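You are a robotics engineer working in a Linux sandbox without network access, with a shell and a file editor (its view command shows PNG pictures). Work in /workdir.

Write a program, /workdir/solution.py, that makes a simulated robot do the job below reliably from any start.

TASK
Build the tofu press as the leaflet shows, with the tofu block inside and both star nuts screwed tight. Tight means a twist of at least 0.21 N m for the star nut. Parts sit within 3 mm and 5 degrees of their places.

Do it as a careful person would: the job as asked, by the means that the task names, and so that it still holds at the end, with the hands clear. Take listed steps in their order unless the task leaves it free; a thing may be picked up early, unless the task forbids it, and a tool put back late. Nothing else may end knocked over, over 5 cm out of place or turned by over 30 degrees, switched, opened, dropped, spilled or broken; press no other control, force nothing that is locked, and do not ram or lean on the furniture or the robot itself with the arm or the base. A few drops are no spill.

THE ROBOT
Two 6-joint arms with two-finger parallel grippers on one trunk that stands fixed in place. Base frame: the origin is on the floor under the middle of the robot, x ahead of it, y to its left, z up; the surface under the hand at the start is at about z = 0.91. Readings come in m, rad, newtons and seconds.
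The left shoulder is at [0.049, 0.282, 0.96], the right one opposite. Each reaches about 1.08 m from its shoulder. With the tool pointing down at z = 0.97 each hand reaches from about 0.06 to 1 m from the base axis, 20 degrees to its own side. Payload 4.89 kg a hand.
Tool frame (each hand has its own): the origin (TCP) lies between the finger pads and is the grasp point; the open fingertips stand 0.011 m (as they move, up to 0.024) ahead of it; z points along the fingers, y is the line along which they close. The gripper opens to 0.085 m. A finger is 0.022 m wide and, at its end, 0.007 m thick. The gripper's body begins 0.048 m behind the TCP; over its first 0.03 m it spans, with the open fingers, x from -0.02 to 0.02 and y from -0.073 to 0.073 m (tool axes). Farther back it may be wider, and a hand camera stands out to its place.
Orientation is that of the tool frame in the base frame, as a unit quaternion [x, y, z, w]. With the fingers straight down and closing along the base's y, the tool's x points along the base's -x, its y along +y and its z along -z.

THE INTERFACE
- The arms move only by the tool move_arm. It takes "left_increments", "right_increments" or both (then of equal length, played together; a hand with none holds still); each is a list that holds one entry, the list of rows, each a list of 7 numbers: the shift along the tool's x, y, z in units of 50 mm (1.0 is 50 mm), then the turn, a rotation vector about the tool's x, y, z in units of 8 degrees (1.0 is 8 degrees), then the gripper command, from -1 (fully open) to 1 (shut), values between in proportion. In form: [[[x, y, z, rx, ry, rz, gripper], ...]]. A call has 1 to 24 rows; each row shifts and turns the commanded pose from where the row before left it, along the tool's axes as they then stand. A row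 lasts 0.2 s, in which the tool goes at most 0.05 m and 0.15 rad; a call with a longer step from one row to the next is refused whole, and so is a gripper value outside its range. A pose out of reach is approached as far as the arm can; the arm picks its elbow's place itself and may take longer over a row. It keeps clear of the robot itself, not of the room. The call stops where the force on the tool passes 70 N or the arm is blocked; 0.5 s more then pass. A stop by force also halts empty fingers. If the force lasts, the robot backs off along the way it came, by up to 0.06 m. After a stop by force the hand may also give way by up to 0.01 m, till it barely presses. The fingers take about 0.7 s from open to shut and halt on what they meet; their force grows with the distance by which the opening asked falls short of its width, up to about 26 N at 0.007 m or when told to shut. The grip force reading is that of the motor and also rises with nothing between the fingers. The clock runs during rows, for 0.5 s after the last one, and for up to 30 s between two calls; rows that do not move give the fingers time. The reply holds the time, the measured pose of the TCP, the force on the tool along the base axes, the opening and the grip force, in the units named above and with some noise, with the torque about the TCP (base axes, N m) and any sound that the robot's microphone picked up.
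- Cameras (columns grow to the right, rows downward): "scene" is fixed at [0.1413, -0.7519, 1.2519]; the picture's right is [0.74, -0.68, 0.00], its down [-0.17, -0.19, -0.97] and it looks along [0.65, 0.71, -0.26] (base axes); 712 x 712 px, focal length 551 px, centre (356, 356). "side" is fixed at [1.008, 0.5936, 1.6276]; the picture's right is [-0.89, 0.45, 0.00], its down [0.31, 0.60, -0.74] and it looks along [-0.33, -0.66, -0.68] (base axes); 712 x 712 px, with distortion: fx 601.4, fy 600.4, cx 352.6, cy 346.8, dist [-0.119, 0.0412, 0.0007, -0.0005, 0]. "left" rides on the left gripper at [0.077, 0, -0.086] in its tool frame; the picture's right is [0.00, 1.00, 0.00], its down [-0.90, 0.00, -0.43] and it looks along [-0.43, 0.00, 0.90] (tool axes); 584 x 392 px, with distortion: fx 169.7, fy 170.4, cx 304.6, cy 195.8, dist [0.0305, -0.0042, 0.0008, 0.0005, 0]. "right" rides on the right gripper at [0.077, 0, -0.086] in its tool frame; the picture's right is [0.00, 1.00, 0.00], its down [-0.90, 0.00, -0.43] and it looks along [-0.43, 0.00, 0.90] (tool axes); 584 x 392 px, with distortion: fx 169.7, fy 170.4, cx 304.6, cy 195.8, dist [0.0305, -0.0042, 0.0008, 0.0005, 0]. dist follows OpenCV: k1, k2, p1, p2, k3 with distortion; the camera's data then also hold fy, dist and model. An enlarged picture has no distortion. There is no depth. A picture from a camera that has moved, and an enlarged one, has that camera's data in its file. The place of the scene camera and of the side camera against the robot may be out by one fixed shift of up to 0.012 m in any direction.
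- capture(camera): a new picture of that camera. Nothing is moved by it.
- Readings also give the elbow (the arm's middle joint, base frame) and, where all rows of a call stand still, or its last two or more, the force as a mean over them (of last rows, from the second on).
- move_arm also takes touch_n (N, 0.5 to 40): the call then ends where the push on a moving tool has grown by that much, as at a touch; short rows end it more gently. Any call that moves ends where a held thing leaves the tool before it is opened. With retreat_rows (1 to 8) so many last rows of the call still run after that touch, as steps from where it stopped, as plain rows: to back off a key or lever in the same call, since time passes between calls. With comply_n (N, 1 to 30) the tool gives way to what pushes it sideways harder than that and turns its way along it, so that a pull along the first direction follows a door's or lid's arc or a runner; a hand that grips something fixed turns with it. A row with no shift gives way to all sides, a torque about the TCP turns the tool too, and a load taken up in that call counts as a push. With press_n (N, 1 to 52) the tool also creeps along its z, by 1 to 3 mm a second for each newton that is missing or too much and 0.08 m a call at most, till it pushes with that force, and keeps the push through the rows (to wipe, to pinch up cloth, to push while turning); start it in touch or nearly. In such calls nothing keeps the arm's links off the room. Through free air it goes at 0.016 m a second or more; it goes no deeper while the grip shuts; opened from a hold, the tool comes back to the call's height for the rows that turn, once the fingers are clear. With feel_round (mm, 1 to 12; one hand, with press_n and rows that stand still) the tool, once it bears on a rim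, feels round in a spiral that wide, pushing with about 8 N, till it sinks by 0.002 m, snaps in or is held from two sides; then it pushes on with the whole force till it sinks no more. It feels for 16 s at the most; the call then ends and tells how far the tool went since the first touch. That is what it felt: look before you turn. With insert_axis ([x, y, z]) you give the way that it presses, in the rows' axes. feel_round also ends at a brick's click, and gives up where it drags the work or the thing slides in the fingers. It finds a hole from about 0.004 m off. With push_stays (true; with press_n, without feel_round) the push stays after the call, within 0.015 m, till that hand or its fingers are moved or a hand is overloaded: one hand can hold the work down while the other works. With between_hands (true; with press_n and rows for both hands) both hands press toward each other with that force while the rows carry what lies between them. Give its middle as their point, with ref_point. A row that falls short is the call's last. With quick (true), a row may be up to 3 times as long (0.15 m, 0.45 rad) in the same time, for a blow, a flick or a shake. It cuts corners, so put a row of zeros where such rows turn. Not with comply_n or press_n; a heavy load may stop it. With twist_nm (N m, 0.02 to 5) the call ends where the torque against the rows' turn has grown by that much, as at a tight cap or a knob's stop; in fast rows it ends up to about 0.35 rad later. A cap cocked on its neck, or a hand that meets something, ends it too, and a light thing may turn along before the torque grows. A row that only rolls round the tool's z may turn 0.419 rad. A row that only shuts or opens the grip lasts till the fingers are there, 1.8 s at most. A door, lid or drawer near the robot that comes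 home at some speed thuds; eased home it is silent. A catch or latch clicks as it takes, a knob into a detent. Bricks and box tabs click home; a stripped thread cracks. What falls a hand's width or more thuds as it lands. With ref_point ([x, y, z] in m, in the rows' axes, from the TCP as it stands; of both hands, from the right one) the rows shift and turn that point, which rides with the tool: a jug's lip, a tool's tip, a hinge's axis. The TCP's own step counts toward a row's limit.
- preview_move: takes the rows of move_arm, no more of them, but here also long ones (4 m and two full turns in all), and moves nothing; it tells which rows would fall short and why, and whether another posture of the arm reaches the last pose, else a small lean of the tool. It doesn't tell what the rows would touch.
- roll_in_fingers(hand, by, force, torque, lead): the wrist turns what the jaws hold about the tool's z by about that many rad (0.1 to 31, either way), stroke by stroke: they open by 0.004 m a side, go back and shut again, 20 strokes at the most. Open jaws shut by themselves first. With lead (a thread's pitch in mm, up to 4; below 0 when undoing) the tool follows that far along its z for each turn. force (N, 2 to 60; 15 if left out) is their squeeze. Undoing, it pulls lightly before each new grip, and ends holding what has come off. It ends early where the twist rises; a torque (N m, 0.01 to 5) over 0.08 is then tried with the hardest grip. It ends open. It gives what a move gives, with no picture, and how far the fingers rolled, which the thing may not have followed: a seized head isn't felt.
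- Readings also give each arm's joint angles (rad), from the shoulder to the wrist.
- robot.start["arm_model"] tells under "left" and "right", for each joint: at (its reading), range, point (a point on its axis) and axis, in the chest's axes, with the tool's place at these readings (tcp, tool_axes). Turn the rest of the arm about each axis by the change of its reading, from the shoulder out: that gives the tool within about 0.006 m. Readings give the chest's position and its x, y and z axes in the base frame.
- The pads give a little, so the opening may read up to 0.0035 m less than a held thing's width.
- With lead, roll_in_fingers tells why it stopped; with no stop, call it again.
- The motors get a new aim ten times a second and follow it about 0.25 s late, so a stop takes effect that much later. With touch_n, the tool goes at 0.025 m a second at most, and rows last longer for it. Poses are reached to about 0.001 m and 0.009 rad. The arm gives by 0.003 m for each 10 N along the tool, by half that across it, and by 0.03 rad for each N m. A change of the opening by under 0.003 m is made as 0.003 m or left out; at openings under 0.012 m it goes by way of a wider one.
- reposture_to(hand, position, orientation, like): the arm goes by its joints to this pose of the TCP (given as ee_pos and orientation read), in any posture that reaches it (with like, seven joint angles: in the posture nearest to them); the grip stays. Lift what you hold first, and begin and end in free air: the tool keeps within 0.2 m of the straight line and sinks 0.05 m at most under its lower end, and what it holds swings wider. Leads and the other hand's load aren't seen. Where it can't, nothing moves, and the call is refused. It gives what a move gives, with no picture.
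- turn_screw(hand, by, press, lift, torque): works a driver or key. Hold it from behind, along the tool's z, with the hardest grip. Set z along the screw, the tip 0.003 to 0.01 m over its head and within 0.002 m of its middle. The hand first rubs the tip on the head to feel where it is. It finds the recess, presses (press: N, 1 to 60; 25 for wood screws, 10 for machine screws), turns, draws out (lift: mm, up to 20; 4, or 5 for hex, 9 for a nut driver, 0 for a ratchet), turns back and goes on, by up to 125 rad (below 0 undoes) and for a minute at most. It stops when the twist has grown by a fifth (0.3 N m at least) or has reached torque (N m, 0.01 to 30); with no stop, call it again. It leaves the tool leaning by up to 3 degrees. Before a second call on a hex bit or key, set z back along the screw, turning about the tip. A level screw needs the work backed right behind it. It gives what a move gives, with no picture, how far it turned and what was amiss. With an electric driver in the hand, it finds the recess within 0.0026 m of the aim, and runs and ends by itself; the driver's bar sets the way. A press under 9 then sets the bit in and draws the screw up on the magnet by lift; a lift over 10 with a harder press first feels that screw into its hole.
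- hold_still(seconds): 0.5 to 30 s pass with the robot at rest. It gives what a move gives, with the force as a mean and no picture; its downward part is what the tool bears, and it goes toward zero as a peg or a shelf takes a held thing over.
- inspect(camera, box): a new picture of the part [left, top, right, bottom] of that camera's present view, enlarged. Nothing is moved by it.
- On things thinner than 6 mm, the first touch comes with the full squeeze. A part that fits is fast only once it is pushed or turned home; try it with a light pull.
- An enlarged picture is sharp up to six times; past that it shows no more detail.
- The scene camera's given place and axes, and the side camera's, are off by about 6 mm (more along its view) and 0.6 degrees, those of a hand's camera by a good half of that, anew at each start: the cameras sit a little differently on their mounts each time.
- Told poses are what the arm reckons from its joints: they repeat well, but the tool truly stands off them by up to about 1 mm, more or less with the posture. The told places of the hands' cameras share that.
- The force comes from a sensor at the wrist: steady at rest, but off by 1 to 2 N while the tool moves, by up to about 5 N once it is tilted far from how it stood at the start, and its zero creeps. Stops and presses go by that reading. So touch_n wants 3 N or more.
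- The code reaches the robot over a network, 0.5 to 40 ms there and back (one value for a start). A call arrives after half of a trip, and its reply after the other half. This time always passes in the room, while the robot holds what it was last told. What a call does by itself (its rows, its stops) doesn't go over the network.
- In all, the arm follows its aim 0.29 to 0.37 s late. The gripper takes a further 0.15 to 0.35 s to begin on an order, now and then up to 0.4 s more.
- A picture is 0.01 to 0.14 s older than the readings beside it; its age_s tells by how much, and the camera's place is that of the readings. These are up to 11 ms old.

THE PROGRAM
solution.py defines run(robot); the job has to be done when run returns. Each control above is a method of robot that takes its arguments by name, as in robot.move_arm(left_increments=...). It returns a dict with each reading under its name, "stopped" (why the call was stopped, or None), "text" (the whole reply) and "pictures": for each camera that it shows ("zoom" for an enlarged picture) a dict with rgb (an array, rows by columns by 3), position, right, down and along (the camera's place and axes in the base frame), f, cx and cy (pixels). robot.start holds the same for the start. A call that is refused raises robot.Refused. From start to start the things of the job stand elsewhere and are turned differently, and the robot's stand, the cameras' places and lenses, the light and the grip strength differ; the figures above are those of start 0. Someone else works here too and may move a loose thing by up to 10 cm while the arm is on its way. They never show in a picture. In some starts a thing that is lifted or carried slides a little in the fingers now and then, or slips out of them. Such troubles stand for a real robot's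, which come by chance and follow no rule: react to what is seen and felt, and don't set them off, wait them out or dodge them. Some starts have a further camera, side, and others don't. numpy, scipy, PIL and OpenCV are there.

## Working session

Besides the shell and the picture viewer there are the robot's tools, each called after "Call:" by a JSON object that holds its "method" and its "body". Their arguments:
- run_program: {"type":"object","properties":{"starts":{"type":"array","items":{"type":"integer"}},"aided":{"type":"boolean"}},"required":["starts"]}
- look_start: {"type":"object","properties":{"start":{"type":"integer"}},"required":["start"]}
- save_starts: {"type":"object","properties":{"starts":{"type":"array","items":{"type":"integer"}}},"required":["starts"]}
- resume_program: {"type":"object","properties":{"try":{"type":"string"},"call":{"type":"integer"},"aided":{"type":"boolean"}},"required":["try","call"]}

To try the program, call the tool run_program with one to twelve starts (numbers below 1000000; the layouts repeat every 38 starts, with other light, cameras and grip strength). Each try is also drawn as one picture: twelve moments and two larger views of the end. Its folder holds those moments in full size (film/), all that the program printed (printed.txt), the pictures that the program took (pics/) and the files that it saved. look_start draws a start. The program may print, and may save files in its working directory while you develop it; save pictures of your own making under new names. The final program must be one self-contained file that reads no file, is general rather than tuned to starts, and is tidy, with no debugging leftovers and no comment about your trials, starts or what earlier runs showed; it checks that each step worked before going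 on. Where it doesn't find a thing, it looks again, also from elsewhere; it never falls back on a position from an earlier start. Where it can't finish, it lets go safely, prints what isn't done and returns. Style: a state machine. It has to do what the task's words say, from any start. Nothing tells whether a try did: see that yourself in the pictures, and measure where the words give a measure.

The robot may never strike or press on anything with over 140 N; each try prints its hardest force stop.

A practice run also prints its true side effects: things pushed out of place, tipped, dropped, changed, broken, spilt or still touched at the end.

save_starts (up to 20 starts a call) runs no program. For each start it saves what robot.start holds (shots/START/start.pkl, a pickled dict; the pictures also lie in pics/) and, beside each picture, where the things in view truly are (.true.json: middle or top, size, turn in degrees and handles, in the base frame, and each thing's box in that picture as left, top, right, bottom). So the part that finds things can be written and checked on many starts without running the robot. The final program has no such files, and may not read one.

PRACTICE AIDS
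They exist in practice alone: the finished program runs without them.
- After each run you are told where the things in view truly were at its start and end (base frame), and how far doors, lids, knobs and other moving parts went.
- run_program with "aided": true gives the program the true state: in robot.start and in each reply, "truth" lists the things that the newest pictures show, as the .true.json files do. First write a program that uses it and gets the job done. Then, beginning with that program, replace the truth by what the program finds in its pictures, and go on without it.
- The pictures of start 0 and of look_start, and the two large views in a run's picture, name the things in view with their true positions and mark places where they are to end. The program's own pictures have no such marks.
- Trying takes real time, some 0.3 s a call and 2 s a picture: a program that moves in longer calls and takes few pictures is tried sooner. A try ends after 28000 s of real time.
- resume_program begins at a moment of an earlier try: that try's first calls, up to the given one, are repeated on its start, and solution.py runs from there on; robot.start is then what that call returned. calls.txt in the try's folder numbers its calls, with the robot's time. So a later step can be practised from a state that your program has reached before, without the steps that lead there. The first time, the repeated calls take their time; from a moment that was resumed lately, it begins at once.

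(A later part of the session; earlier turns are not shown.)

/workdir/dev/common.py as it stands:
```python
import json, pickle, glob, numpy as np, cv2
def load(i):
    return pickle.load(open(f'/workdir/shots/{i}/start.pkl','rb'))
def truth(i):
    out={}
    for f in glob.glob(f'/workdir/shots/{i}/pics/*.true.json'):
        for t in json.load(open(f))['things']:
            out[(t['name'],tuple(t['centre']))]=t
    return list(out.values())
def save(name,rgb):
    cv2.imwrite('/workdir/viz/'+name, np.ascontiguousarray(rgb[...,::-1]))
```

Call:
{"method": "run_program", "body": {"starts": [61,62,64], "aided": true}}

```text
start 61: the program ran to its end; ended at 968 s after 378 calls; force stops 0; side effects: none; picture: runs/044_start61/film.png
truly, at the start (base frame, m): press base middle [0.668, 0.086, 0.967], turned -141.0 degrees; long mould board middle [0.8, 0.255, 0.943], turned -140.0 degrees; short mould board middle [0.744, 0.323, 0.94], turned -140.0 degrees; long mould board middle [0.828, 0.221, 0.943], turned -140.0 degrees; short mould board middle [0.772, 0.289, 0.94], turned -140.0 degrees; drain grid middle [0.452, -0.184, 0.914], turned -49.0 degrees; tofu block middle [0.452, 0.015, 0.931], turned -137.0 degrees; pressing lid middle [0.552, -0.055, 0.926], turned -118.0 degrees; press bar middle [0.578, 0.162, 0.917], turned -131.0 degrees; star nut middle [0.395, -0.066, 0.921], turned 58.0 degrees; star nut middle [0.467, -0.094, 0.921], turned -38.0 degrees; tofu dish middle [0.452, 0.015, 0.915], turned -137.0 degrees; trivet middle [0.636, -0.255, 0.919], turned -135.0 degrees; measuring jug middle [0.799, -0.092, 0.982], turned -105.0 degrees; board rack middle [0.786, 0.272, 0.916], turned -140.0 degrees
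truly, at the end (base frame, m): press base middle [0.668, 0.086, 0.967], turned -141.0 degrees; long mould board middle [0.647, 0.113, 0.952], turned -141.0 degrees; short mould board middle [0.628, 0.055, 0.955], turned 129.0 degrees; long mould board middle [0.69, 0.061, 0.952], turned -141.0 degrees; short mould board middle [0.707, 0.119, 0.955], turned 129.0 degrees; drain grid middle [0.669, 0.087, 0.934], turned 39.0 degrees; tofu block middle [0.667, 0.086, 0.955], turned -141.0 degrees; pressing lid middle [0.669, 0.086, 0.988], turned -141.0 degrees; press bar middle [0.668, 0.086, 1.011], turned -141.0 degrees; star nut middle [0.601, 0.032, 1.029], turned 118.0 degrees; star nut middle [0.735, 0.141, 1.029], turned 59.0 degrees
truly, parts that move: kitchen scale tare button slides from 0 (shut) to 2 (open) mm: -0 at the start, -0 to -0 on the way, -0 at the end; dial turns from 0 (shut) to 355 (open) degrees: 0 at the start, 0 to 0 on the way, 0 at the end
insert: the long board does not go in
fetch: the short board is not where it was
fetch: the short board is not where it was
fetch: the drain grid is not where it was
The press is built.

start 62: the program ran to its end; ended at 809 s after 291 calls; force stops 0; side effects: none; picture: runs/044_start62/film.png
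truly, at the start (base frame, m): press base middle [0.738, 0.036, 0.967], turned -135.0 degrees; long mould board middle [0.912, 0.156, 0.943], turned -132.0 degrees; short mould board middle [0.846, 0.214, 0.94], turned -132.0 degrees; long mould board middle [0.944, 0.127, 0.943], turned -132.0 degrees; short mould board middle [0.879, 0.185, 0.94], turned -132.0 degrees; drain grid middle [0.521, -0.265, 0.914], turned 53.0 degrees; tofu block middle [0.524, -0.072, 0.931], turned -143.0 degrees; pressing lid middle [0.655, -0.148, 0.926], turned -151.0 degrees; press bar middle [0.658, 0.112, 0.917], turned -140.0 degrees; star nut middle [0.553, -0.179, 0.921], turned -3.0 degrees; star nut middle [0.441, -0.154, 0.921], turned 179.0 degrees; tofu dish middle [0.524, -0.072, 0.915], turned -143.0 degrees; trivet middle [0.707, -0.325, 0.919], turned -135.0 degrees; measuring jug middle [0.87, -0.163, 0.982], turned -105.0 degrees
truly, at the end (base frame, m): press base middle [0.735, 0.039, 0.967], turned -139.0 degrees; long mould board middle [0.712, 0.064, 0.952], turned -139.0 degrees; short mould board middle [0.696, 0.006, 0.955], turned 131.0 degrees; long mould board middle [0.757, 0.013, 0.952], turned -139.0 degrees; short mould board middle [0.773, 0.072, 0.955], turned 131.0 degrees; drain grid middle [0.735, 0.039, 0.934], turned 42.0 degrees; tofu block middle [0.735, 0.038, 0.955], turned -139.0 degrees; pressing lid middle [0.734, 0.039, 0.988], turned -139.0 degrees; press bar middle [0.735, 0.039, 1.011], turned -139.0 degrees; star nut middle [0.8, 0.095, 1.029], turned 54.0 degrees; star nut middle [0.669, -0.018, 1.029], turned -121.0 degrees
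truly, parts that move: kitchen scale tare button slides from 0 (shut) to 2 (open) mm: -0 at the start, -0 to -0 on the way, -0 at the end
fetch: the drain grid is not where it was
The press is built.

start 64: the program ran to its end; ended at 714 s after 265 calls; force stops 0; side effects: none; picture: runs/044_start64/film.png
truly, at the start (base frame, m): press base middle [0.74, 0.013, 0.967], turned -138.0 degrees; long mould board middle [0.908, 0.202, 0.943], turned -150.0 degrees; short mould board middle [0.864, 0.278, 0.94], turned -150.0 degrees; long mould board middle [0.93, 0.164, 0.943], turned -150.0 degrees; short mould board middle [0.886, 0.24, 0.94], turned -150.0 degrees; drain grid middle [0.54, -0.206, 0.914], turned 67.0 degrees; tofu block middle [0.533, -0.04, 0.931], turned -129.0 degrees; pressing lid middle [0.626, -0.096, 0.926], turned 136.0 degrees; press bar middle [0.671, 0.122, 0.917], turned -129.0 degrees; star nut middle [0.412, -0.108, 0.921], turned -56.0 degrees; star nut middle [0.465, -0.17, 0.921], turned -143.0 degrees; tofu dish middle [0.533, -0.04, 0.915], turned -129.0 degrees
truly, at the end (base frame, m): press base middle [0.74, 0.014, 0.967], turned -137.0 degrees; long mould board middle [0.717, 0.04, 0.952], turned -137.0 degrees; short mould board middle [0.703, -0.019, 0.955], turned 133.0 degrees; long mould board middle [0.764, -0.01, 0.952], turned -137.0 degrees; short mould board middle [0.778, 0.049, 0.955], turned 133.0 degrees; drain grid middle [0.741, 0.015, 0.934], turned 43.0 degrees; tofu block middle [0.741, 0.014, 0.955], turned -137.0 degrees; pressing lid middle [0.741, 0.015, 0.988], turned -137.0 degrees; press bar middle [0.74, 0.014, 1.011], turned -137.0 degrees; star nut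 middle [0.677, -0.044, 1.029], turned 3.0 degrees; star nut middle [0.804, 0.072, 1.029], turned -55.0 degrees
truly, parts that move: kitchen scale tare button slides from 0 (shut) to 2 (open) mm: -0 at the start, -0 to -0 on the way, -0 at the end
The press is built.
```

```bash
cd /workdir; cut -c1-190 runs/044_start61/log.txt | sed -n 1,110p
```

```text
[0] == SURVEY step 0 right sim 0 real 0 cpu 0
[3]      v0 scan base r12 sup 0.69 firm 0.66 seen 0.64 d [ 0.69  0.16 -0.   -0.   -0.   -0.98] [0.673, 0.085, 0.91]
[10]      v1 calibrate base r22 sup 0.72 firm 0.70 seen 0.94 d [ 0.77  2.88 -1.93  0.06 -0.01  0.06] 
[10]      v2 calibrate base r22 sup 0.72 firm 0.72 seen 1.00 d [-5.46  0.6  -3.6  -0.27  0.2  -0.06] 
[10]      v3 calibrate base r22 sup 0.79 firm 0.79 seen 1.00 d [-3.61  8.02 -3.57  0.37  0.11  0.03] 
[10]      v1 calibrate base r12 sup 0.72 firm 0.71 seen 0.94 d [-0.34  0.11  0.35  0.06  0.31  0.03] 
[10]      v2 calibrate base r12 sup 0.72 firm 0.72 seen 1.00 d [-0.01 -0.1  -0.07  0.03  0.05 -0.04] 
[10]      v3 calibrate base r12 sup 0.78 firm 0.78 seen 1.00 d [ 0.13  0.06 -0.15  0.06  0.01  0.01] 
[10]      v1 calibrate base r6 sup 0.72 firm 0.70 seen 0.95 d [ 0.06  0.05 -0.26  0.04  0.09  0.02] 
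[10]      v2 calibrate base r6 sup 0.73 firm 0.72 seen 1.00 d [-0.   -0.12 -0.05  0.02  0.06 -0.04] 
[10]      v3 calibrate base r6 sup 0.79 firm 0.78 seen 1.00 d [ 0.14  0.06 -0.12  0.06  0.    0.01] 
[10]      v1 calibrate base r2 sup 0.72 firm 0.70 seen 0.95 d [-0.09  0.08 -0.14  0.05  0.1   0.02] 
[10]      v2 calibrate base r2 sup 0.72 firm 0.72 seen 1.00 d [-0.03 -0.08  0.08  0.02  0.04 -0.03] 
[10]      v3 calibrate base r2 sup 0.78 firm 0.79 seen 1.00 d [0.08 0.04 0.01 0.05 0.02 0.02] 
[10]      v1 calibrate base r1 sup 0.72 firm 0.70 seen 0.95 d [-0.09  0.08 -0.14  0.05  0.1   0.02] 
[10]      v2 calibrate base r1 sup 0.73 firm 0.72 seen 1.00 d [-0.03 -0.09  0.09  0.02  0.04 -0.04] 
[10]      v3 calibrate base r1 sup 0.78 firm 0.78 seen 1.00 d [0.08 0.04 0.01 0.05 0.02 0.02] 
[10]      v1 calibrate base r1 sup 0.71 firm 0.70 seen 0.95 d [-0.04  0.03 -0.    0.    0.    0.01] 
[10]      v2 calibrate base r1 sup 0.72 firm 0.72 seen 1.00 d [-0.02 -0.08  0.    0.    0.   -0.02] 
[10]      v3 calibrate base r1 sup 0.78 firm 0.78 seen 1.00 d [ 0.04  0.02  0.    0.   -0.    0.01] 
[10]    mount right [ 1.05 -0.47 -4.17  0.33  0.09 -0.12] base [0.6683, 0.0854] 39.17392858687136
[12]      v4 scan rack r12 sup 0.75 firm 0.74 seen 1.00 d [-1.7  -0.67 -0.   -0.   -0.   -1.38] [0.786, 0.271, 0.91]
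[12]      v4 scan rack r12 sup 0.45 firm 0.44 seen 1.00 d [-0.13  1.11 -0.    0.   -0.    1.36] [0.814, 0.237, 0.91]
[12]      v4 scan lid r6 sup 0.55 firm 0.53 seen 1.00 d [ 5.06  0.12 -0.    0.    0.   -0.59] [0.971, -0.222, 0.91]
[12]      v4 scan lid r6 sup 0.48 firm 0.37 seen 1.00 d [ 8.94  0.49 -0.    0.    0.    4.01] [1.073, 0.284, 0.91]
[12]      v4 scan lid r6 sup 0.46 firm 0.34 seen 1.00 d [ 0.69 -0.05  0.    0.   -0.    1.86] [1.053, 0.268, 0.91]
[12]      v4 scan bar r6 sup 0.47 firm 0.33 seen 0.95 d [ 1.3  -4.07  0.   -0.   -0.    4.12] [0.944, -0.199, 0.91]
[12]      v4 scan scale r12 sup 0.63 firm 0.57 seen 1.00 d [ 1.02  1.42 -0.   -0.   -0.   -0.17] [0.944, 0.056, 0.91]
[14]      v5 scan drain grid r6 sup 0.84 firm 0.82 seen 1.00 d [-0.29  0.33  0.   -0.    0.    0.87] [0.452, -0.184, 0.91]
[14]      v5 scan drain grid r6 sup 0.64 firm 0.61 seen 1.00 d [ 0.1   0.02  0.   -0.    0.    0.86] [0.462, -0.196, 0.91]
[14]      v5 scan drain grid r6 sup 0.65 firm 0.62 seen 1.00 d [ 0.82 -0.67 -0.   -0.   -0.    0.91] [0.442, -0.173, 0.91]
[14]      v5 scan drain grid r6 sup 0.50 firm 0.35 seen 1.00 d [ 0.29  0.45  0.   -0.   -0.    1.6 ] [0.552, -0.056, 0.91]
[14]      v5 scan tofu r6 sup 0.87 firm 0.86 seen 1.00 d [ 0.64 -0.32 -0.    0.   -0.    0.72] [0.453, 0.014, 0.915]
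[14]      v5 scan lid r6 sup 0.83 firm 0.81 seen 1.00 d [-0.02  0.45  0.    0.   -0.    1.67] [0.552, -0.056, 0.91]
[14]      v5 scan lid r6 sup 0.64 firm 0.57 seen 1.00 d [-0.01  0.36  0.   -0.    0.    0.92] [0.452, -0.184, 0.91]
[14]      v5 scan bar r6 sup 0.80 firm 0.77 seen 1.00 d [ 0.21  0.81  0.    0.   -0.    0.54] [0.579, 0.162, 0.91]
[14]      v5 scan star nut r6 sup 0.74 firm 0.72 seen 1.00 d [-0.49  0.1  -0.    0.   -0.    1.95] [0.396, -0.066, 0.91]
[14]      v5 scan star nut r6 sup 0.73 firm 0.69 seen 1.00 d [ 1.36  0.34 -0.    0.   -0.    0.83] [0.467, -0.095, 0.91]
[14] == PLAN step 0 right sim 44.3 real 63 cpu 18
[14]    plan long board left cost 3.1 tool [ 8.38 -0.   55.02] tilt 20 seat [  0. -34.  14.]
[14] == FETCH step 0 right sim 44.3 real 63 cpu 18
[22]      v6 calibrate base r22 sup 0.64 firm 0.63 seen 1.00 d [  0.56  -3.21 -10.55   0.25   0.48  -0.25] 
[22]      v7 calibrate base r22 sup 0.62 firm 0.60 seen 1.00 d [ -4.97   1.37 -10.75   0.15  -0.15  -0.2 ] 
[22]      v8 calibrate base r22 sup 0.63 firm 0.61 seen 1.00 d [  2.64   3.18 -10.84  -0.34   0.47  -0.26] 
[22]      v6 calibrate base r12 sup 0.64 firm 0.63 seen 1.00 d [ 0.05 -0.02 -0.   -0.01  0.2  -0.01] 
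[22]      v7 calibrate base r12 sup 0.62 firm 0.60 seen 1.00 d [-0.07  0.07  0.09  0.01  0.19  0.04] 
[22]      v8 calibrate base r12 sup 0.63 firm 0.61 seen 1.00 d [-0.1  -0.03 -0.14 -0.    0.31 -0.02] 
[22]      v6 calibrate base r6 sup 0.64 firm 0.63 seen 1.00 d [ 0.06 -0.02  0.02 -0.    0.19 -0.01] 
[22]      v7 calibrate base r6 sup 0.62 firm 0.60 seen 1.00 d [-0.07  0.05  0.1   0.    0.19  0.04] 
[22]      v8 calibrate base r6 sup 0.63 firm 0.61 seen 1.00 d [-0.11 -0.03 -0.12  0.01  0.32 -0.02] 
[22]      v6 calibrate base r2 sup 0.64 firm 0.63 seen 1.00 d [ 0.06 -0.02  0.02  0.    0.19 -0.02] 
[22]      v7 calibrate base r2 sup 0.62 firm 0.60 seen 1.00 d [-0.07  0.05  0.1   0.01  0.19  0.04] 
[22]      v8 calibrate base r2 sup 0.63 firm 0.61 seen 1.00 d [-0.11 -0.03 -0.11  0.    0.31 -0.02] 
[22]      v6 calibrate base r1 sup 0.64 firm 0.63 seen 1.00 d [ 0.06 -0.02  0.02 -0.01  0.19 -0.01] 
[22]      v7 calibrate base r1 sup 0.62 firm 0.60 seen 1.00 d [-0.07  0.05  0.11  0.01  0.2   0.04] 
[22]      v8 calibrate base r1 sup 0.63 firm 0.61 seen 1.00 d [-0.11 -0.03 -0.12  0.01  0.31 -0.02] 
[22]      v6 calibrate base r1 sup 0.64 firm 0.63 seen 1.00 d [ 0.01 -0.01  0.   -0.    0.   -0.01] 
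[22]      v7 calibrate base r1 sup 0.62 firm 0.60 seen 1.00 d [-0.03  0.01  0.    0.    0.    0.01] 
[22]      v8 calibrate base r1 sup 0.63 firm 0.61 seen 1.00 d [-0.03 -0.02 -0.    0.    0.   -0.01] 
[22]    mount left [ -0.33  -0.9  -12.17  -0.34   0.19  -0.04] base [0.6672, 0.0857] 39.0451487581994
[25]      v9 locate rack r12 sup 0.58 firm 0.57 seen 0.90 d [ 0.43 -1.07  0.   -0.   -0.   -0.18] 
[25]      v9 locate long board r3 sup 0.50 firm 0.49 seen 1.00 d [ 0.04  0.25  0.    0.   -0.   -0.04] 
[27]      feel False short [ 0.48  0.4  -0.62] F [ 0.8 -0.1 -0.1] M [0.04 0.12 0.05]
[28]      grip 0.0 gap 0.0099 22.3
[30] == CARRY step 0 left sim 88.7 real 115 cpu 21
[33]      v10 watch base r10 sup 0.65 firm 0.64 seen 0.63 d [ 0.02  0.54  0.37  0.06  0.03 -0.14] 
[33]      v11 align base r25 sup 0.59 firm 0.49 seen 0.98 d [  1.86 -10.13   4.45  -1.36   1.01   0.57] 
[33]      v11 align base r3 sup 0.62 firm 0.54 seen 0.98 d [ 2.08  0.46  1.02  0.49 -0.07 -0.09] 
[33]      v10+11 reckon long board r1 sup 0.58 firm 0.55 seen 0.73 d [-0.56  0.03  2.06  0.07  0.46 -0.31] 
[33]      v10+11 reckon long board r10 sup 0.66 firm 0.45 seen 0.72 d [3.44 0.28 1.69 0.11 1.07 0.14] 
[33]      part in seat [  4.84  -0.32 146.86  -0.07   1.26   0.06] in hand [-4.05  0.2  -3.74 -0.06  1.12 -0.17]
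[33]      truth long mould board off [ 5.01  3.58 -1.19] {'yaw': -141.0, 'tilt': 0} yaw believed -141.0
[33] == INSERT step 0 left sim 92.8 real 123 cpu 21
[35]      feel False short [ 0.12 -0.23  0.17] F [0.9 0.4 0.1] M [-0.04  0.17  0.02]
[37]      v12 watch base r3 sup 0.63 firm 0.63 seen 0.59 d [ 0.35 -0.22  0.16  0.03  0.06 -0.  ] 
[37]      v13 align base r3 sup 0.64 firm 0.54 seen 0.80 d [ 0.84  0.36  0.72 -0.04  0.04  0.03] 
[37]      v12+13 reckon long board r1 sup 0.62 firm 0.39 seen 0.66 d [ 0.25 -0.33 -1.14 -0.28 -0.06 -0.2 ] 
[37]      v12+13 reckon long board r10 sup 0.62 firm 0.39 seen 0.65 d [ 0.34 -0.32 -1.18 -0.27 -0.07 -0.22] 
[37]      part in seat [ 0.55 -0.56  8.74 -0.39  0.09 -0.23] in hand [-4.59 -0.1  -2.74  0.19  1.05  0.29]
[38]      settle 1 calls, miss [[-0.33, 0.18, -0.53], [-0.29, 0.13, 0.03]]
[39]      feel False short [-0.78 -0.73  2.91] F [-1.  -0.3  6.6] M [0.15 0.02 0.09]
[41]      v14 watch base r2 sup 0.64 firm 0.64 seen 0.58 d [-0.18 -0.17  0.3   0.04  0.06  0.08] 
[41]      v15 align base r3 sup 0.61 firm 0.44 seen 0.79 d [-0.53  0.3   0.36  0.03 -0.04  0.02] 
[41]      v14+15 reckon long board r1 sup 0.47 firm 0.31 seen 0.64 d [-0.63  0.03 -0.34 -0.03  0.   -0.01] 
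[41]      v14+15 reckon long board r10 sup 0.61 firm 0.35 seen 0.67 d [-3.53 -0.47  0.63 -0.51  3.14  0.  ] 
[41]      part in seat [-3.1  -0.07  3.3  -0.18  3.7  -0.01] in hand [-4.07  0.01 -2.65  0.48  4.2   0.17]
[43]      feel False short [-0.02 -0.29 -0.85] F [ 0.7 -0.1 -0.3] M [0.02 0.11 0.06]
[45]      v16 watch base r3 sup 0.66 firm 0.66 seen 0.59 d [ 0.05  0.13  0.11  0.05  0.06 -0.04] 
[45]      v17 align base r3 sup 0.63 firm 0.50 seen 0.81 d [ 0.12 -0.27 -0.32 -0.05 -0.04 -0.02] 
[45]      v16+17 reckon long board r1 sup 0.60 firm 0.36 seen 0.67 d [ 0.14 -0.64 -0.25 -0.47  0.05 -0.  ] 
[45]      v16+17 reckon long board r10 sup 0.58 firm 0.50 seen 0.68 d [-2.4  -0.72 -0.11 -0.47  0.83  0.39] 
[45]      part in seat [ 0.83  0.36  8.56  0.24 -0.44  0.1 ] in hand [-4.31 -0.19 -2.45  0.45  4.24  0.15]
[46]      settle 1 calls, miss [[0.3, 0.07, 0.76], [0.28, 0.09, 0.67]]
[47]      feel False short [-0.63 -0.08  2.39] F [-1.5 -0.4  4.6] M [0.15 0.   0.05]
[49]      v18 watch base r2 sup 0.65 firm 0.64 seen 0.61 d [ 0.06 -0.05 -0.09  0.04  0.05 -0.04] 
[49]      v19 align base r3 sup 0.63 firm 0.51 seen 0.79 d [ 0.04  0.03  0.2  -0.01 -0.01  0.05] 
[49]      v18+19 reckon long board r1 sup 0.46 firm 0.36 seen 0.66 d [-0.19 -0.17 -0.1  -0.21  0.02  0.07] 
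[49]      v18+19 reckon long board r10 sup 0.59 firm 0.33 seen 0.69 d [-2.72 -0.54  0.52 -0.53  3.57  0.05] 
[49]      part in seat [-2.49 -0.2   3.64  0.09  4.    0.15] in hand [-5.01 -0.02 -2.53  0.52  7.82  0.12]
[51]      feel False short [0.05 0.2  0.01] F [ 0.7 -0.1 -0.4] M [0.03 0.14 0.03]
[53]      v20 watch base r3 sup 0.65 firm 0.63 seen 0.61 d [ 0.26  0.36 -0.11  0.05  0.07  0.  ] 
[53]      v21 align base r3 sup 0.63 firm 0.51 seen 0.81 d [-0.24 -0.35  0.05 -0.01 -0.01 -0.  ] 
[53]      v20+21 reckon long board r1 sup 0.60 firm 0.37 seen 0.67 d [ 0.67 -0.79 -0.63 -0.58 -0.06  0.1 ] 
[53]      v20+21 reckon long board r10 sup 0.60 firm 0.35 seen 0.67 d [ 0.86 -0.79 -0.62 -0.57 -0.15  0.07] 
[53]      part in seat [ 1.76  0.2   8.9   0.2  -0.14  0.14] in hand [-5.74 -0.22 -2.06  0.58  7.75  0.07]
[54]      settle 1 calls, miss [[-0.32, 0.0, 0.64], [-0.07, -0.31, 0.16]]
[55]      feel False short [-0.42 -0.38  2.33] F [-1.8 -1.   4.6] M [ 0.13 -0.01  0.08]
[57]      v22 watch base r2 sup 0.64 firm 0.64 seen 0.62 d [-0.02 -0.28  0.02  0.05  0.06  0.05] 
[57]      v23 align base r3 sup 0.63 firm 0.51 seen 0.79 d [-0.44  0.28 -0.14 -0.   -0.1  -0.  ] 
[57]      v22+23 reckon long board r1 sup 0.48 firm 0.33 seen 0.66 d [-0.65 -0.15  0.49 -0.07  0.18  0.3 ] 
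```

```bash
cd /workdir; cut -c1-190 runs/044_start61/log.txt | sed -n 111,330p | grep -v "watch\|align\|r1 sup" 
```

```text
[57]      v22+23 reckon long board r10 sup 0.60 firm 0.38 seen 0.68 d [-2.21 -0.62  1.02 -0.52  3.48  0.05] 
[57]      part in seat [-1.02 -0.28  3.51 -0.26  3.64 -0.15] in hand [-6.75 -0.12 -2.7   0.51 11.23  0.1 ]
[59]      feel False short [0.12 0.39 0.02] F [ 0.8  0.  -0.2] M [-0.01  0.14  0.  ]
[61]      v24+25 reckon long board r10 sup 0.64 firm 0.41 seen 0.66 d [ 0.69 -0.39 -0.4  -0.44 -0.13  0.03] 
[61]      part in seat [-0.55  0.32  8.98  0.34 -0.1  -0.14] in hand [-7.29  0.08 -2.3   0.44 11.23  0.01]
[65]      settle 4 calls, miss [[-0.35, 0.14, 0.51], [-0.16, -0.09, 0.72]]
[66]      feel False short [-0.73 -0.27  2.25] F [-1.3 -1.1  4.3] M [ 0.16 -0.06  0.05]
[68]      v26+27 reckon long board r10 sup 0.56 firm 0.17 seen 0.71 d [-1.91 -0.46  0.67 -0.4   3.06  0.03] 
[68]      part in seat [-2.74 -0.08  3.49  0.2   3.52 -0.1 ] in hand [-8.27 -0.07 -2.6   0.4  14.29  0.07]
[70]      feel False short [ 0.34  0.47 -0.6 ] F [ 0.3  0.2 -0.2] M [-0.01  0.06 -0.01]
[72]      v28+29 reckon long board r10 sup 0.61 firm 0.59 seen 0.72 d [-3.59 -0.57  0.29 -0.36  1.09  0.66] 
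[72]      part in seat [-0.53  0.82  8.77  0.07 -0.12 -0.1 ] in hand [-8.3   0.06 -2.54  0.47 14.41 -0.09]
[75]      settle 3 calls, miss [[-0.09, -0.04, 0.62], [-0.17, 0.06, 0.44]]
[76]    ! move_arm stopped in row 8 (left hand): the force on the tool changed by as much as was asked; the commanded pose now lies on the row's line, as far along as the tool got {} lF [0.4
[76]      feel True short [ 0.14 -0.09  5.6 ] F [ 0.4 -0.5  0.7] M [0.02 0.12 0.02]
[78]      v30+31 reckon long board r10 sup 0.59 firm 0.46 seen 0.72 d [-3.24 -0.61  0.7  -0.37  1.77  0.43] 
[78]      part in seat [-0.41  0.96  6.55  0.14  0.84 -0.16] in hand [-8.55 -0.13 -3.23  0.37 14.99  0.07]
[80]      feel False short [ 0.6   0.52 -0.25] F [ 0.5 -0.1 -0.3] M [0.01 0.09 0.03]
[82]      v32+33 reckon long board r10 sup 0.59 firm 0.48 seen 0.71 d [-2.84 -0.7  -0.36 -0.25  1.02  0.56] 
[82]      part in seat [-0.76 -0.79  8.76 -0.18 -0.01 -0.04] in hand [-8.8  -0.13 -2.54  0.35 15.22 -0.18]
[84]      settle 2 calls, miss [[-0.07, -0.39, -0.09], [-0.39, 0.01, -0.02]]
[85]    ! move_arm stopped in row 8 (left hand): the force on the tool changed by as much as was asked; the commanded pose now lies on the row's line, as far along as the tool got {} lF [1.0
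[85]      feel True short [ 0.46 -0.92  4.7 ] F [ 1.  -0.1 -0.5] M [-0.02  0.07  0.04]
[87]      v34+35 reckon long board r10 sup 0.63 firm 0.45 seen 0.71 d [-3.01 -0.42  0.27 -0.28  3.34  0.44] 
[87]      part in seat [-2.87 -0.33  4.89 -0.15  3.32  0.42] in hand [-9.01 -0.07 -2.24  0.37 18.57 -0.37]
[88] PRINT insert: the long board does not go in
[88] == RECOVER step 0 left sim 147.0 real 234 cpu 27
[89] == CARRY step 0 left sim 150.9 real 240 cpu 27
[92]      v36+37 reckon long board r10 sup 0.65 firm 0.53 seen 0.76 d [ 2.07  0.3   1.23  0.04 -0.58  0.04] 
[92]      part in seat [  0.96   0.7  147.75   0.53  -0.58  -0.32] in hand [-10.33   0.25  -3.55  -0.04  18.1   -0.08]
[92]      truth long mould board off [ 3.83  2.2  -2.21] {'yaw': -142.0, 'tilt': 2} yaw believed -141.4
[92] == INSERT step 0 left sim 151.8 real 246 cpu 28
[94]      feel False short [0.09 0.04 0.32] F [ 0.5  0.1 -0.3] M [0.01 0.11 0.  ]
[96]      v38+39 reckon long board r10 sup 0.61 firm 0.43 seen 0.71 d [-1.56 -0.41 -1.41 -0.24  0.53  0.36] 
[96]      part in seat [ 0.85  0.04  9.04  0.07 -0.31 -0.26] in hand [-10.53  -0.13  -2.26   0.23  17.9   -0.02]
[101]      settle 5 calls, miss [[-0.5, 0.21, -0.4], [-0.5, 0.21, -0.45]]
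[102]      feel False short [-0.11 -0.27  3.22] F [-1.8 -1.1  5.6] M [0.17 0.01 0.04]
[104]      v40+41 reckon long board r10 sup 0.56 firm 0.44 seen 0.71 d [-4.74 -0.24  0.5  -0.21  2.69  0.04] 
[104]      part in seat [-4.78  0.28  3.32  0.02  2.91 -0.04] in hand [-8.37 -0.03 -2.22  0.21 20.59  0.  ]
[106]      feel False short [ 0.4   0.51 -0.95] F [ 0.5  0.2 -0.3] M [-0.02  0.11  0.01]
[108]      v42+43 reckon long board r10 sup 0.55 firm 0.54 seen 0.72 d [-0.22 -0.28  0.75 -0.17 -0.6  -0.2 ] 
[108]      part in seat [-1.19 -0.3   8.83 -0.2  -0.01 -0.22] in hand [-7.72 -0.13 -2.73  0.17 20.38  0.23]
[110]      settle 2 calls, miss [[-0.44, -0.02, -0.15], [-0.43, -0.02, 0.09]]
[111]      feel False short [0.32 0.09 0.45] F [0.4 0.4 1.9] M [0.02 0.03 0.04]
[113]      v44+45 reckon long board r10 sup 0.59 firm 0.50 seen 0.66 d [ 2.06 -0.3  -0.38 -0.23  1.29  0.28] 
[113]      part in seat [ 1.3   0.04  0.04 -0.15  1.48  0.4 ] in hand [-11.01  -0.03  -2.13   0.28  21.66  -0.23]
[114]      grip 16.0 gap 0.016 0.0
[115]      truth long mould board off [ 1.53  0.04 -0.24] {'yaw': -141.0, 'tilt': 0} yaw believed -141.1
[115] == CHECK step 0 left sim 176.9 real 291 cpu 30
[117]      v46+47 on_check long board r10 sup 0.54 firm 0.43 seen 0.75 d [ 0.06 -0.11  0.03 -0.38  0.3  -0.13] 
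[117]      truth long mould board off [ 1.33  0.   -0.1 ] {'yaw': -141.0, 'tilt': 0} yaw believed -141.1
[117] == PLAN step 1 left sim 176.9 real 293 cpu 31
[117]    plan long board left cost 0.1 tool [-8.38  0.   55.02] tilt 20 seat [ 0. 34. 14.]
[117] == FETCH step 1 left sim 176.9 real 293 cpu 31
[120]      v48 locate rack r12 sup 0.57 firm 0.54 seen 0.86 d [-0.28  0.75  0.    0.   -0.    0.05] 
[120]      v48 locate long board r3 sup 0.51 firm 0.50 seen 1.00 d [-0.11 -0.14  0.    0.    0.   -0.04] 
[122]      feel False short [ 0.23 -0.06  0.08] F [0.6 0.4 0.2] M [-0.07  0.08  0.  ]
[123]      grip 0.0 gap 0.0099 23.1
[125] == CARRY step 1 left sim 194.5 real 314 cpu 31
[128]      v49+50 reckon long board r10 sup 0.65 firm 0.58 seen 0.73 d [-1.1   0.25  2.91  0.1   0.52 -0.07] 
[128]      part in seat [ -2.1   -1.33 149.25  -0.07   0.44  -0.07] in hand [ 0.63 -0.16 -2.86  0.07 -0.49  0.1 ]
[128]      truth long mould board off [-0.32  0.51 -3.23] {'yaw': -141.0, 'tilt': 0} yaw believed -141.2
[128] == INSERT step 1 left sim 198.6 real 327 cpu 32
[130]      feel False short [ 0.25  0.58 -0.39] F [ 0.3  0.6 -0.3] M [-0.1   0.06  0.03]
[132]      v51+52 reckon long board r10 sup 0.70 firm 0.65 seen 0.71 d [ 0.46 -0.07 -1.14 -0.24  0.15 -0.08] 
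[132]      part in seat [ 0.    0.2   6.95 -0.25 -0.19 -0.32] in hand [ 0.76 -0.16 -1.74 -0.27 -0.55 -0.01]
[133]      feel False short [-0.26  0.23 -0.38] F [ 0.3  0.4 -0.2] M [-0.07  0.04  0.01]
[135]      v53+54 reckon long board r10 sup 0.70 firm 0.66 seen 0.71 d [-0.05 -0.35 -0.25 -0.24 -0.03 -0.13] 
[135]      part in seat [ 0.36 -0.25  8.9   0.23 -0.04  0.19] in hand [ 0.58  0.11 -1.58 -0.27 -0.53  0.04]
[136]      settle 1 calls, miss [[-0.08, 0.18, 0.52], [-0.17, 0.3, 0.5]]
[137]      feel False short [0.03 0.01 0.74] F [-0.1  0.4  1.1] M [-0.01  0.    0.04]
[139]      v55+56 reckon long board r10 sup 0.68 firm 0.58 seen 0.69 d [ 0.62  0.2   0.02  0.17 -0.41  0.06] 
[139]      part in seat [-0.14  0.46  0.99  0.46 -0.03  0.02] in hand [ 0.72 -0.02 -1.37  0.23 -0.33  0.01]
[140]      grip 16.0 gap 0.016 0.0
[141]      truth long mould board off [ 0.89  0.31 -1.13] {'yaw': -141.0, 'tilt': 0} yaw believed -141.0
[141] == CHECK step 1 left sim 211.6 real 352 cpu 33
[143]      v57+58 on_check long board r10 sup 0.64 firm 0.60 seen 0.77 d [-0.54 -0.09  0.51 -0.27  0.41 -0.11] 
[143]      truth long mould board off [ 1.03  0.21 -0.99] {'yaw': -141.0, 'tilt': 0} yaw believed -141.0
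[143] == PLAN step 2 left sim 211.6 real 354 cpu 34
[143]    plan short board left cost 4.0 tool [14.75 -0.   57.21] tilt 30 seat [50.4  0.  20. ]
[143] == FETCH step 2 left sim 211.6 real 354 cpu 34
[146]      v59 locate rack r12 sup 0.55 firm 0.51 seen 0.80 d [ 0.92 -0.43 -0.   -0.   -0.   -0.05] 
[146]      v59 locate short board r3 sup 0.40 firm 0.39 seen 1.00 d [-0.2  -0.2   0.   -0.    0.    0.35] 
[146] PRINT fetch: the short board is not where it was
[146] == RECOVER step 2 left sim 220.8 real 362 cpu 34
[147]      grip 22.0 gap 0.022 0.1
[148] == FIND step 2 left sim 224.0 real 364 cpu 34
[151]      v60 scan rack r12 sup 0.64 firm 0.62 seen 1.00 d [-0.63 -1.25 -0.   -0.   -0.    1.18] [0.785, 0.271, 0.91]
[151]      v60 scan lid r6 sup 0.46 firm 0.31 seen 1.00 d [ 0.58  1.19  0.    0.    0.   -0.87] [0.812, 0.291, 0.91]
[153]      v61 scan base r12 sup 0.59 firm 0.55 seen 0.94 d [ 0.14 -6.87  0.   -0.    0.    1.08] [0.667, 0.086, 0.91]
[153]      v61 scan rack r12 sup 0.65 firm 0.63 seen 1.00 d [-0.76 -1.25 -0.    0.   -0.    1.13] [0.785, 0.271, 0.91]
[153]      v61 scan bar r6 sup 0.49 firm 0.47 seen 0.68 d [-1.01  2.53 -0.    0.    0.   -2.41] [0.577, 0.162, 0.91]
[155]      v62 scan base r12 sup 0.60 firm 0.58 seen 0.73 d [-1.72 -2.59  0.    0.    0.    1.29] [0.666, 0.084, 0.91]
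[155]      v62 scan rack r12 sup 0.70 firm 0.68 seen 1.00 d [-0.02 -0.56  0.   -0.   -0.    1.15] [0.785, 0.27, 0.91]
[155]      v62 scan bar r6 sup 0.50 firm 0.49 seen 0.66 d [-0.51 -0.48  0.   -0.   -0.    0.5 ] [0.576, 0.161, 0.91]
[155]    search short board worth 0.64 at [0.771, 0.288, 0.942] tilt 1 truth short mould board [ 1.37  1.31 -2.18] 0
[155]      v60+61+62 search short board r0 sup 0.64 firm 0.00 seen 0.00 d [-0.  0. -0. -0. -0. -0.] 
[155] == PLAN step 2 left sim 250.9 real 422 cpu 72
[155]    plan short board left cost 4.0 tool [14.75 -0.   57.21] tilt 30 seat [50.4  0.  20. ]
[155] == FETCH step 2 left sim 250.9 real 422 cpu 72
[158]      v60+61+62+63 refine short board r0 sup 0.61 firm 0.60 seen 0.96 d [ 0.03 -0.03  0.17  0.    0.17  0.02] 
[160]      feel False short [ 0.11  0.41 -0.32] F [ 0.5 -0.1  0.3] M [0.04 0.09 0.08]
[161]      grip 0.0 gap 0.0099 22.5
[163] == CARRY step 2 left sim 289.6 real 448 cpu 73
[167]      v64+65 reckon short board r10 sup 0.74 firm 0.68 seen 0.90 d [-1.54  0.81 -2.46  0.01  0.37 -0.09] 
[167]      part in seat [ -3.27   2.44 137.55   0.27   0.39  -0.14] in hand [-0.41  0.77  2.35 -0.06  0.36  0.07]
[167]      truth short mould board off [ 1.53 -0.19  0.54] {'yaw': 129.0, 'tilt': 0} yaw believed 128.8
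[167] == INSERT step 2 left sim 300.0 real 465 cpu 73
[169]      feel False short [-0.05 -0.71 -0.26] F [-0.1 -0.8 -0.8] M [0.11 0.   0.07]
[171]      v66+67 reckon short board r10 sup 0.78 firm 0.69 seen 0.88 d [ 0.15  0.38  0.06  0.05 -0.05 -0.03] 
[171]      part in seat [-0.69  0.49 52.94  0.04 -0.05  0.15] in hand [-0.47  0.32  2.24 -0.07  0.32 -0.02]
[172]      settle 1 calls, miss [[-0.36, -0.24, 0.21], [-0.15, -0.07, 0.11]]
[174]      feel False short [-0.7   0.68 -0.05] F [ 0.6 -1.1 -0.2] M [ 0.04 -0.03  0.08]
[176]      v68+69 reckon short board r10 sup 0.70 firm 0.52 seen 0.72 d [-0.17  0.64 -0.12  0.1  -0.07  0.1 ] 
[176]      part in seat [ 0.63  0.07  0.27  0.06 -0.07  0.17] in hand [-0.31  0.56  2.44 -0.05  0.26 -0.14]
[177]      grip 16.0 gap 0.016 0.1
[178]      truth short mould board off [0.74 0.48 0.06] {'yaw': 129.0, 'tilt': 0} yaw believed 129.0
[178] == CHECK step 2 left sim 317.8 real 496 cpu 75
[180]      v70+71 on_check short board r10 sup 0.67 firm 0.52 seen 0.80 d [ 0.67  0.54  0.08  0.83 -0.24 -0.15] 
[180]      truth short mould board off [ 0.57  0.45 -0.25] {'yaw': 129.0, 'tilt': 0} yaw believed 129.0
[180] == PLAN step 3 left sim 317.8 real 499 cpu 75
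[180]    plan short board left cost 4.1 tool [14.75 -0.   57.21] tilt 30 seat [-50.4   0.   20. ]
[180] == FETCH step 3 left sim 317.8 real 499 cpu 75
[184]      v72 locate rack r12 sup 0.57 firm 0.54 seen 0.90 d [-0.59 -1.02 -0.   -0.   -0.    0.16] 
[184]      v72 locate short board r3 sup 0.39 firm 0.38 seen 1.00 d [-0.43  0.39  0.   -0.    0.   -0.41] 
[184] PRINT fetch: the short board is not where it was
[184] == RECOVER step 3 left sim 330.3 real 511 cpu 76
[185]      grip 22.0 gap 0.022 0.1
[186] == FIND step 3 left sim 333.6 real 514 cpu 76
[189]      v73 scan rack r12 sup 0.69 firm 0.68 seen 1.00 d [-0.59 -1.23  0.   -0.   -0.   -1.45] [0.785, 0.271, 0.91]
[191]      v74 scan base r12 sup 0.61 firm 0.59 seen 0.87 d [-0.23 -6.73  0.   -0.    0.    1.37] [0.666, 0.086, 0.91]
[191]      v74 scan rack r12 sup 0.68 firm 0.66 seen 1.00 d [-0.39 -0.92 -0.    0.   -0.    1.12] [0.785, 0.27, 0.91]
[191]      v74 scan bar r6 sup 0.68 firm 0.49 seen 0.86 d [ 0.91 -0.24 -0.   -0.    0.    0.38] [0.577, 0.162, 0.91]
[193]      v75 scan rack r12 sup 0.75 firm 0.70 seen 1.00 d [ 0.06 -0.47  0.    0.   -0.    1.19] [0.785, 0.27, 0.91]
[193]      v75 scan bar r6 sup 0.48 firm 0.47 seen 0.82 d [-0.56 -0.53  0.   -0.   -0.    0.58] [0.576, 0.16, 0.91]
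[193]    search short board worth 0.64 at [0.743, 0.322, 0.942] tilt 1 truth short mould board [ 1.37  1.31 -2.06] 0
[193]      v73+74+75 search short board r0 sup 0.64 firm 0.00 seen 0.00 d [ 0.  0.  0. -0. -0. -0.] 
[193] == PLAN step 3 left sim 358.9 real 572 cpu 110
[193]    plan short board left cost 4.1 tool [14.75 -0.   57.21] tilt 30 seat [-50.4   0.   20. ]
[193] == FETCH step 3 left sim 358.9 real 572 cpu 110
[196]      v73+74+75+76 refine short board r0 sup 0.60 firm 0.59 seen 0.96 d [ 0.09 -0.    0.24  0.08 -0.07 -0.04] 
[198]      feel False short [-0.26  0.04  0.43] F [0.7 0.4 0. ] M [-0.01  0.1   0.07]
[199]      grip 0.0 gap 0.0099 22.8
[201] == CARRY step 3 left sim 396.0 real 602 cpu 111
[205]      v77+78 reckon short board r10 sup 0.70 firm 0.67 seen 0.91 d [-2.01  0.41 -1.22 -0.08  0.56 -0.21] 
[205]      part in seat [ -2.5    1.75 137.86  -0.19   0.26  -0.26] in hand [ 0.61  0.43  2.27 -0.02  0.41  0.25]
[205]      truth short mould board off [ 0.46  0.73 -1.47] {'yaw': 129.0, 'tilt': 0} yaw believed 128.7
[205] == INSERT step 3 left sim 406.6 real 619 cpu 111
[207]      feel False short [0.   0.02 0.09] F [-0.4 -0.6 -0.8] M [ 0.07 -0.05  0.07]
```

```bash
cd /workdir; cat dev/show.py; python dev/show.py 044_start61 10 11 28 29
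```

```text
"""show.py RUN n n n ... : draws the last fit of each thing on those views."""
import sys,glob,pickle; sys.path[:0]=['/workdir/src','/workdir/dev']
from c_vision import *
from common import save
np.set_printoptions(suppress=True,linewidth=220,precision=2)
U=np.r_[[MM]*3,[DEG]*3]
def views(run): return pickle.load(open(glob.glob(f'/workdir/runs/{run}*/views.pkl')[0],'rb'))
def mk(v):
    pic=dict(v['pic'],rgb=cv2.imdecode(v['pic']['png'],1)); return View(pic,v['fits'][-1]['camera'] if v['fits'] else v['camera'],v['blinds']),pic['rgb']
def shape_of(f):
    s=Shape(); s.samples=f['samples'].astype(float); s.boxes=f['own']; return s
def draw(view,rgb,items,k=1.5):
    im=cv2.resize(rgb,None,fx=k,fy=k,interpolation=cv2.INTER_CUBIC)
    for shape,T,boxes in items:
        tr=Trace([view],shape,T,boxes,1*MM)
        if not len(tr.weight): continue
        w=tr.match(np.zeros(len(tr.weight)),.35*MM)[1]
        for q,s in zip((view.project(tr.points)+.5)*k-.5,w): cv2.circle(im,(int(q[0]*16),int(q[1]*16)),12,(0,255,0) if s>.4 else (255,0,255),-1,cv2.LINE_AA,4)
    return im
def sheet(ims,cols):
    H=max(i.shape[0] for i in ims); rows=[]
    for k in range(0,len(ims),cols): rows.append(np.hstack([np.pad(i,((0,H-i.shape[0]),(0,4),(0,0))) for i in ims[k:k+cols]]))
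    W=max(r.shape[1] for r in rows); return np.vstack([np.pad(r,((0,4),(0,W-r.shape[1]),(0,0))) for r in rows])
if __name__=='__main__':
    V=views(sys.argv[1]); ims=[]; ns=sys.argv[2:]; k=1 if len(ns)>4 else 1.5
    for n in ns:
        v=V[int(n)]; view,rgb=mk(v); best={}
        for f in v['fits']:
            key=(f['name'],tuple(np.round(f['result'][0][:2,3]/.025)))
            if f['caller']=='scan' and f['result'][1]<.47: continue
            if key not in best or f['result'][1]>best[key]['result'][1]: best[key]=f
        im=draw(view,rgb,[(shape_of(f),f['result'][0],f['boxes']) for f in best.values()],k)
        cv2.putText(im,n,(4,16),0,.6,(255,255,0),2); ims.append(im)
    save('m.png',sheet(ims,3 if len(ns)>4 else 2))
```

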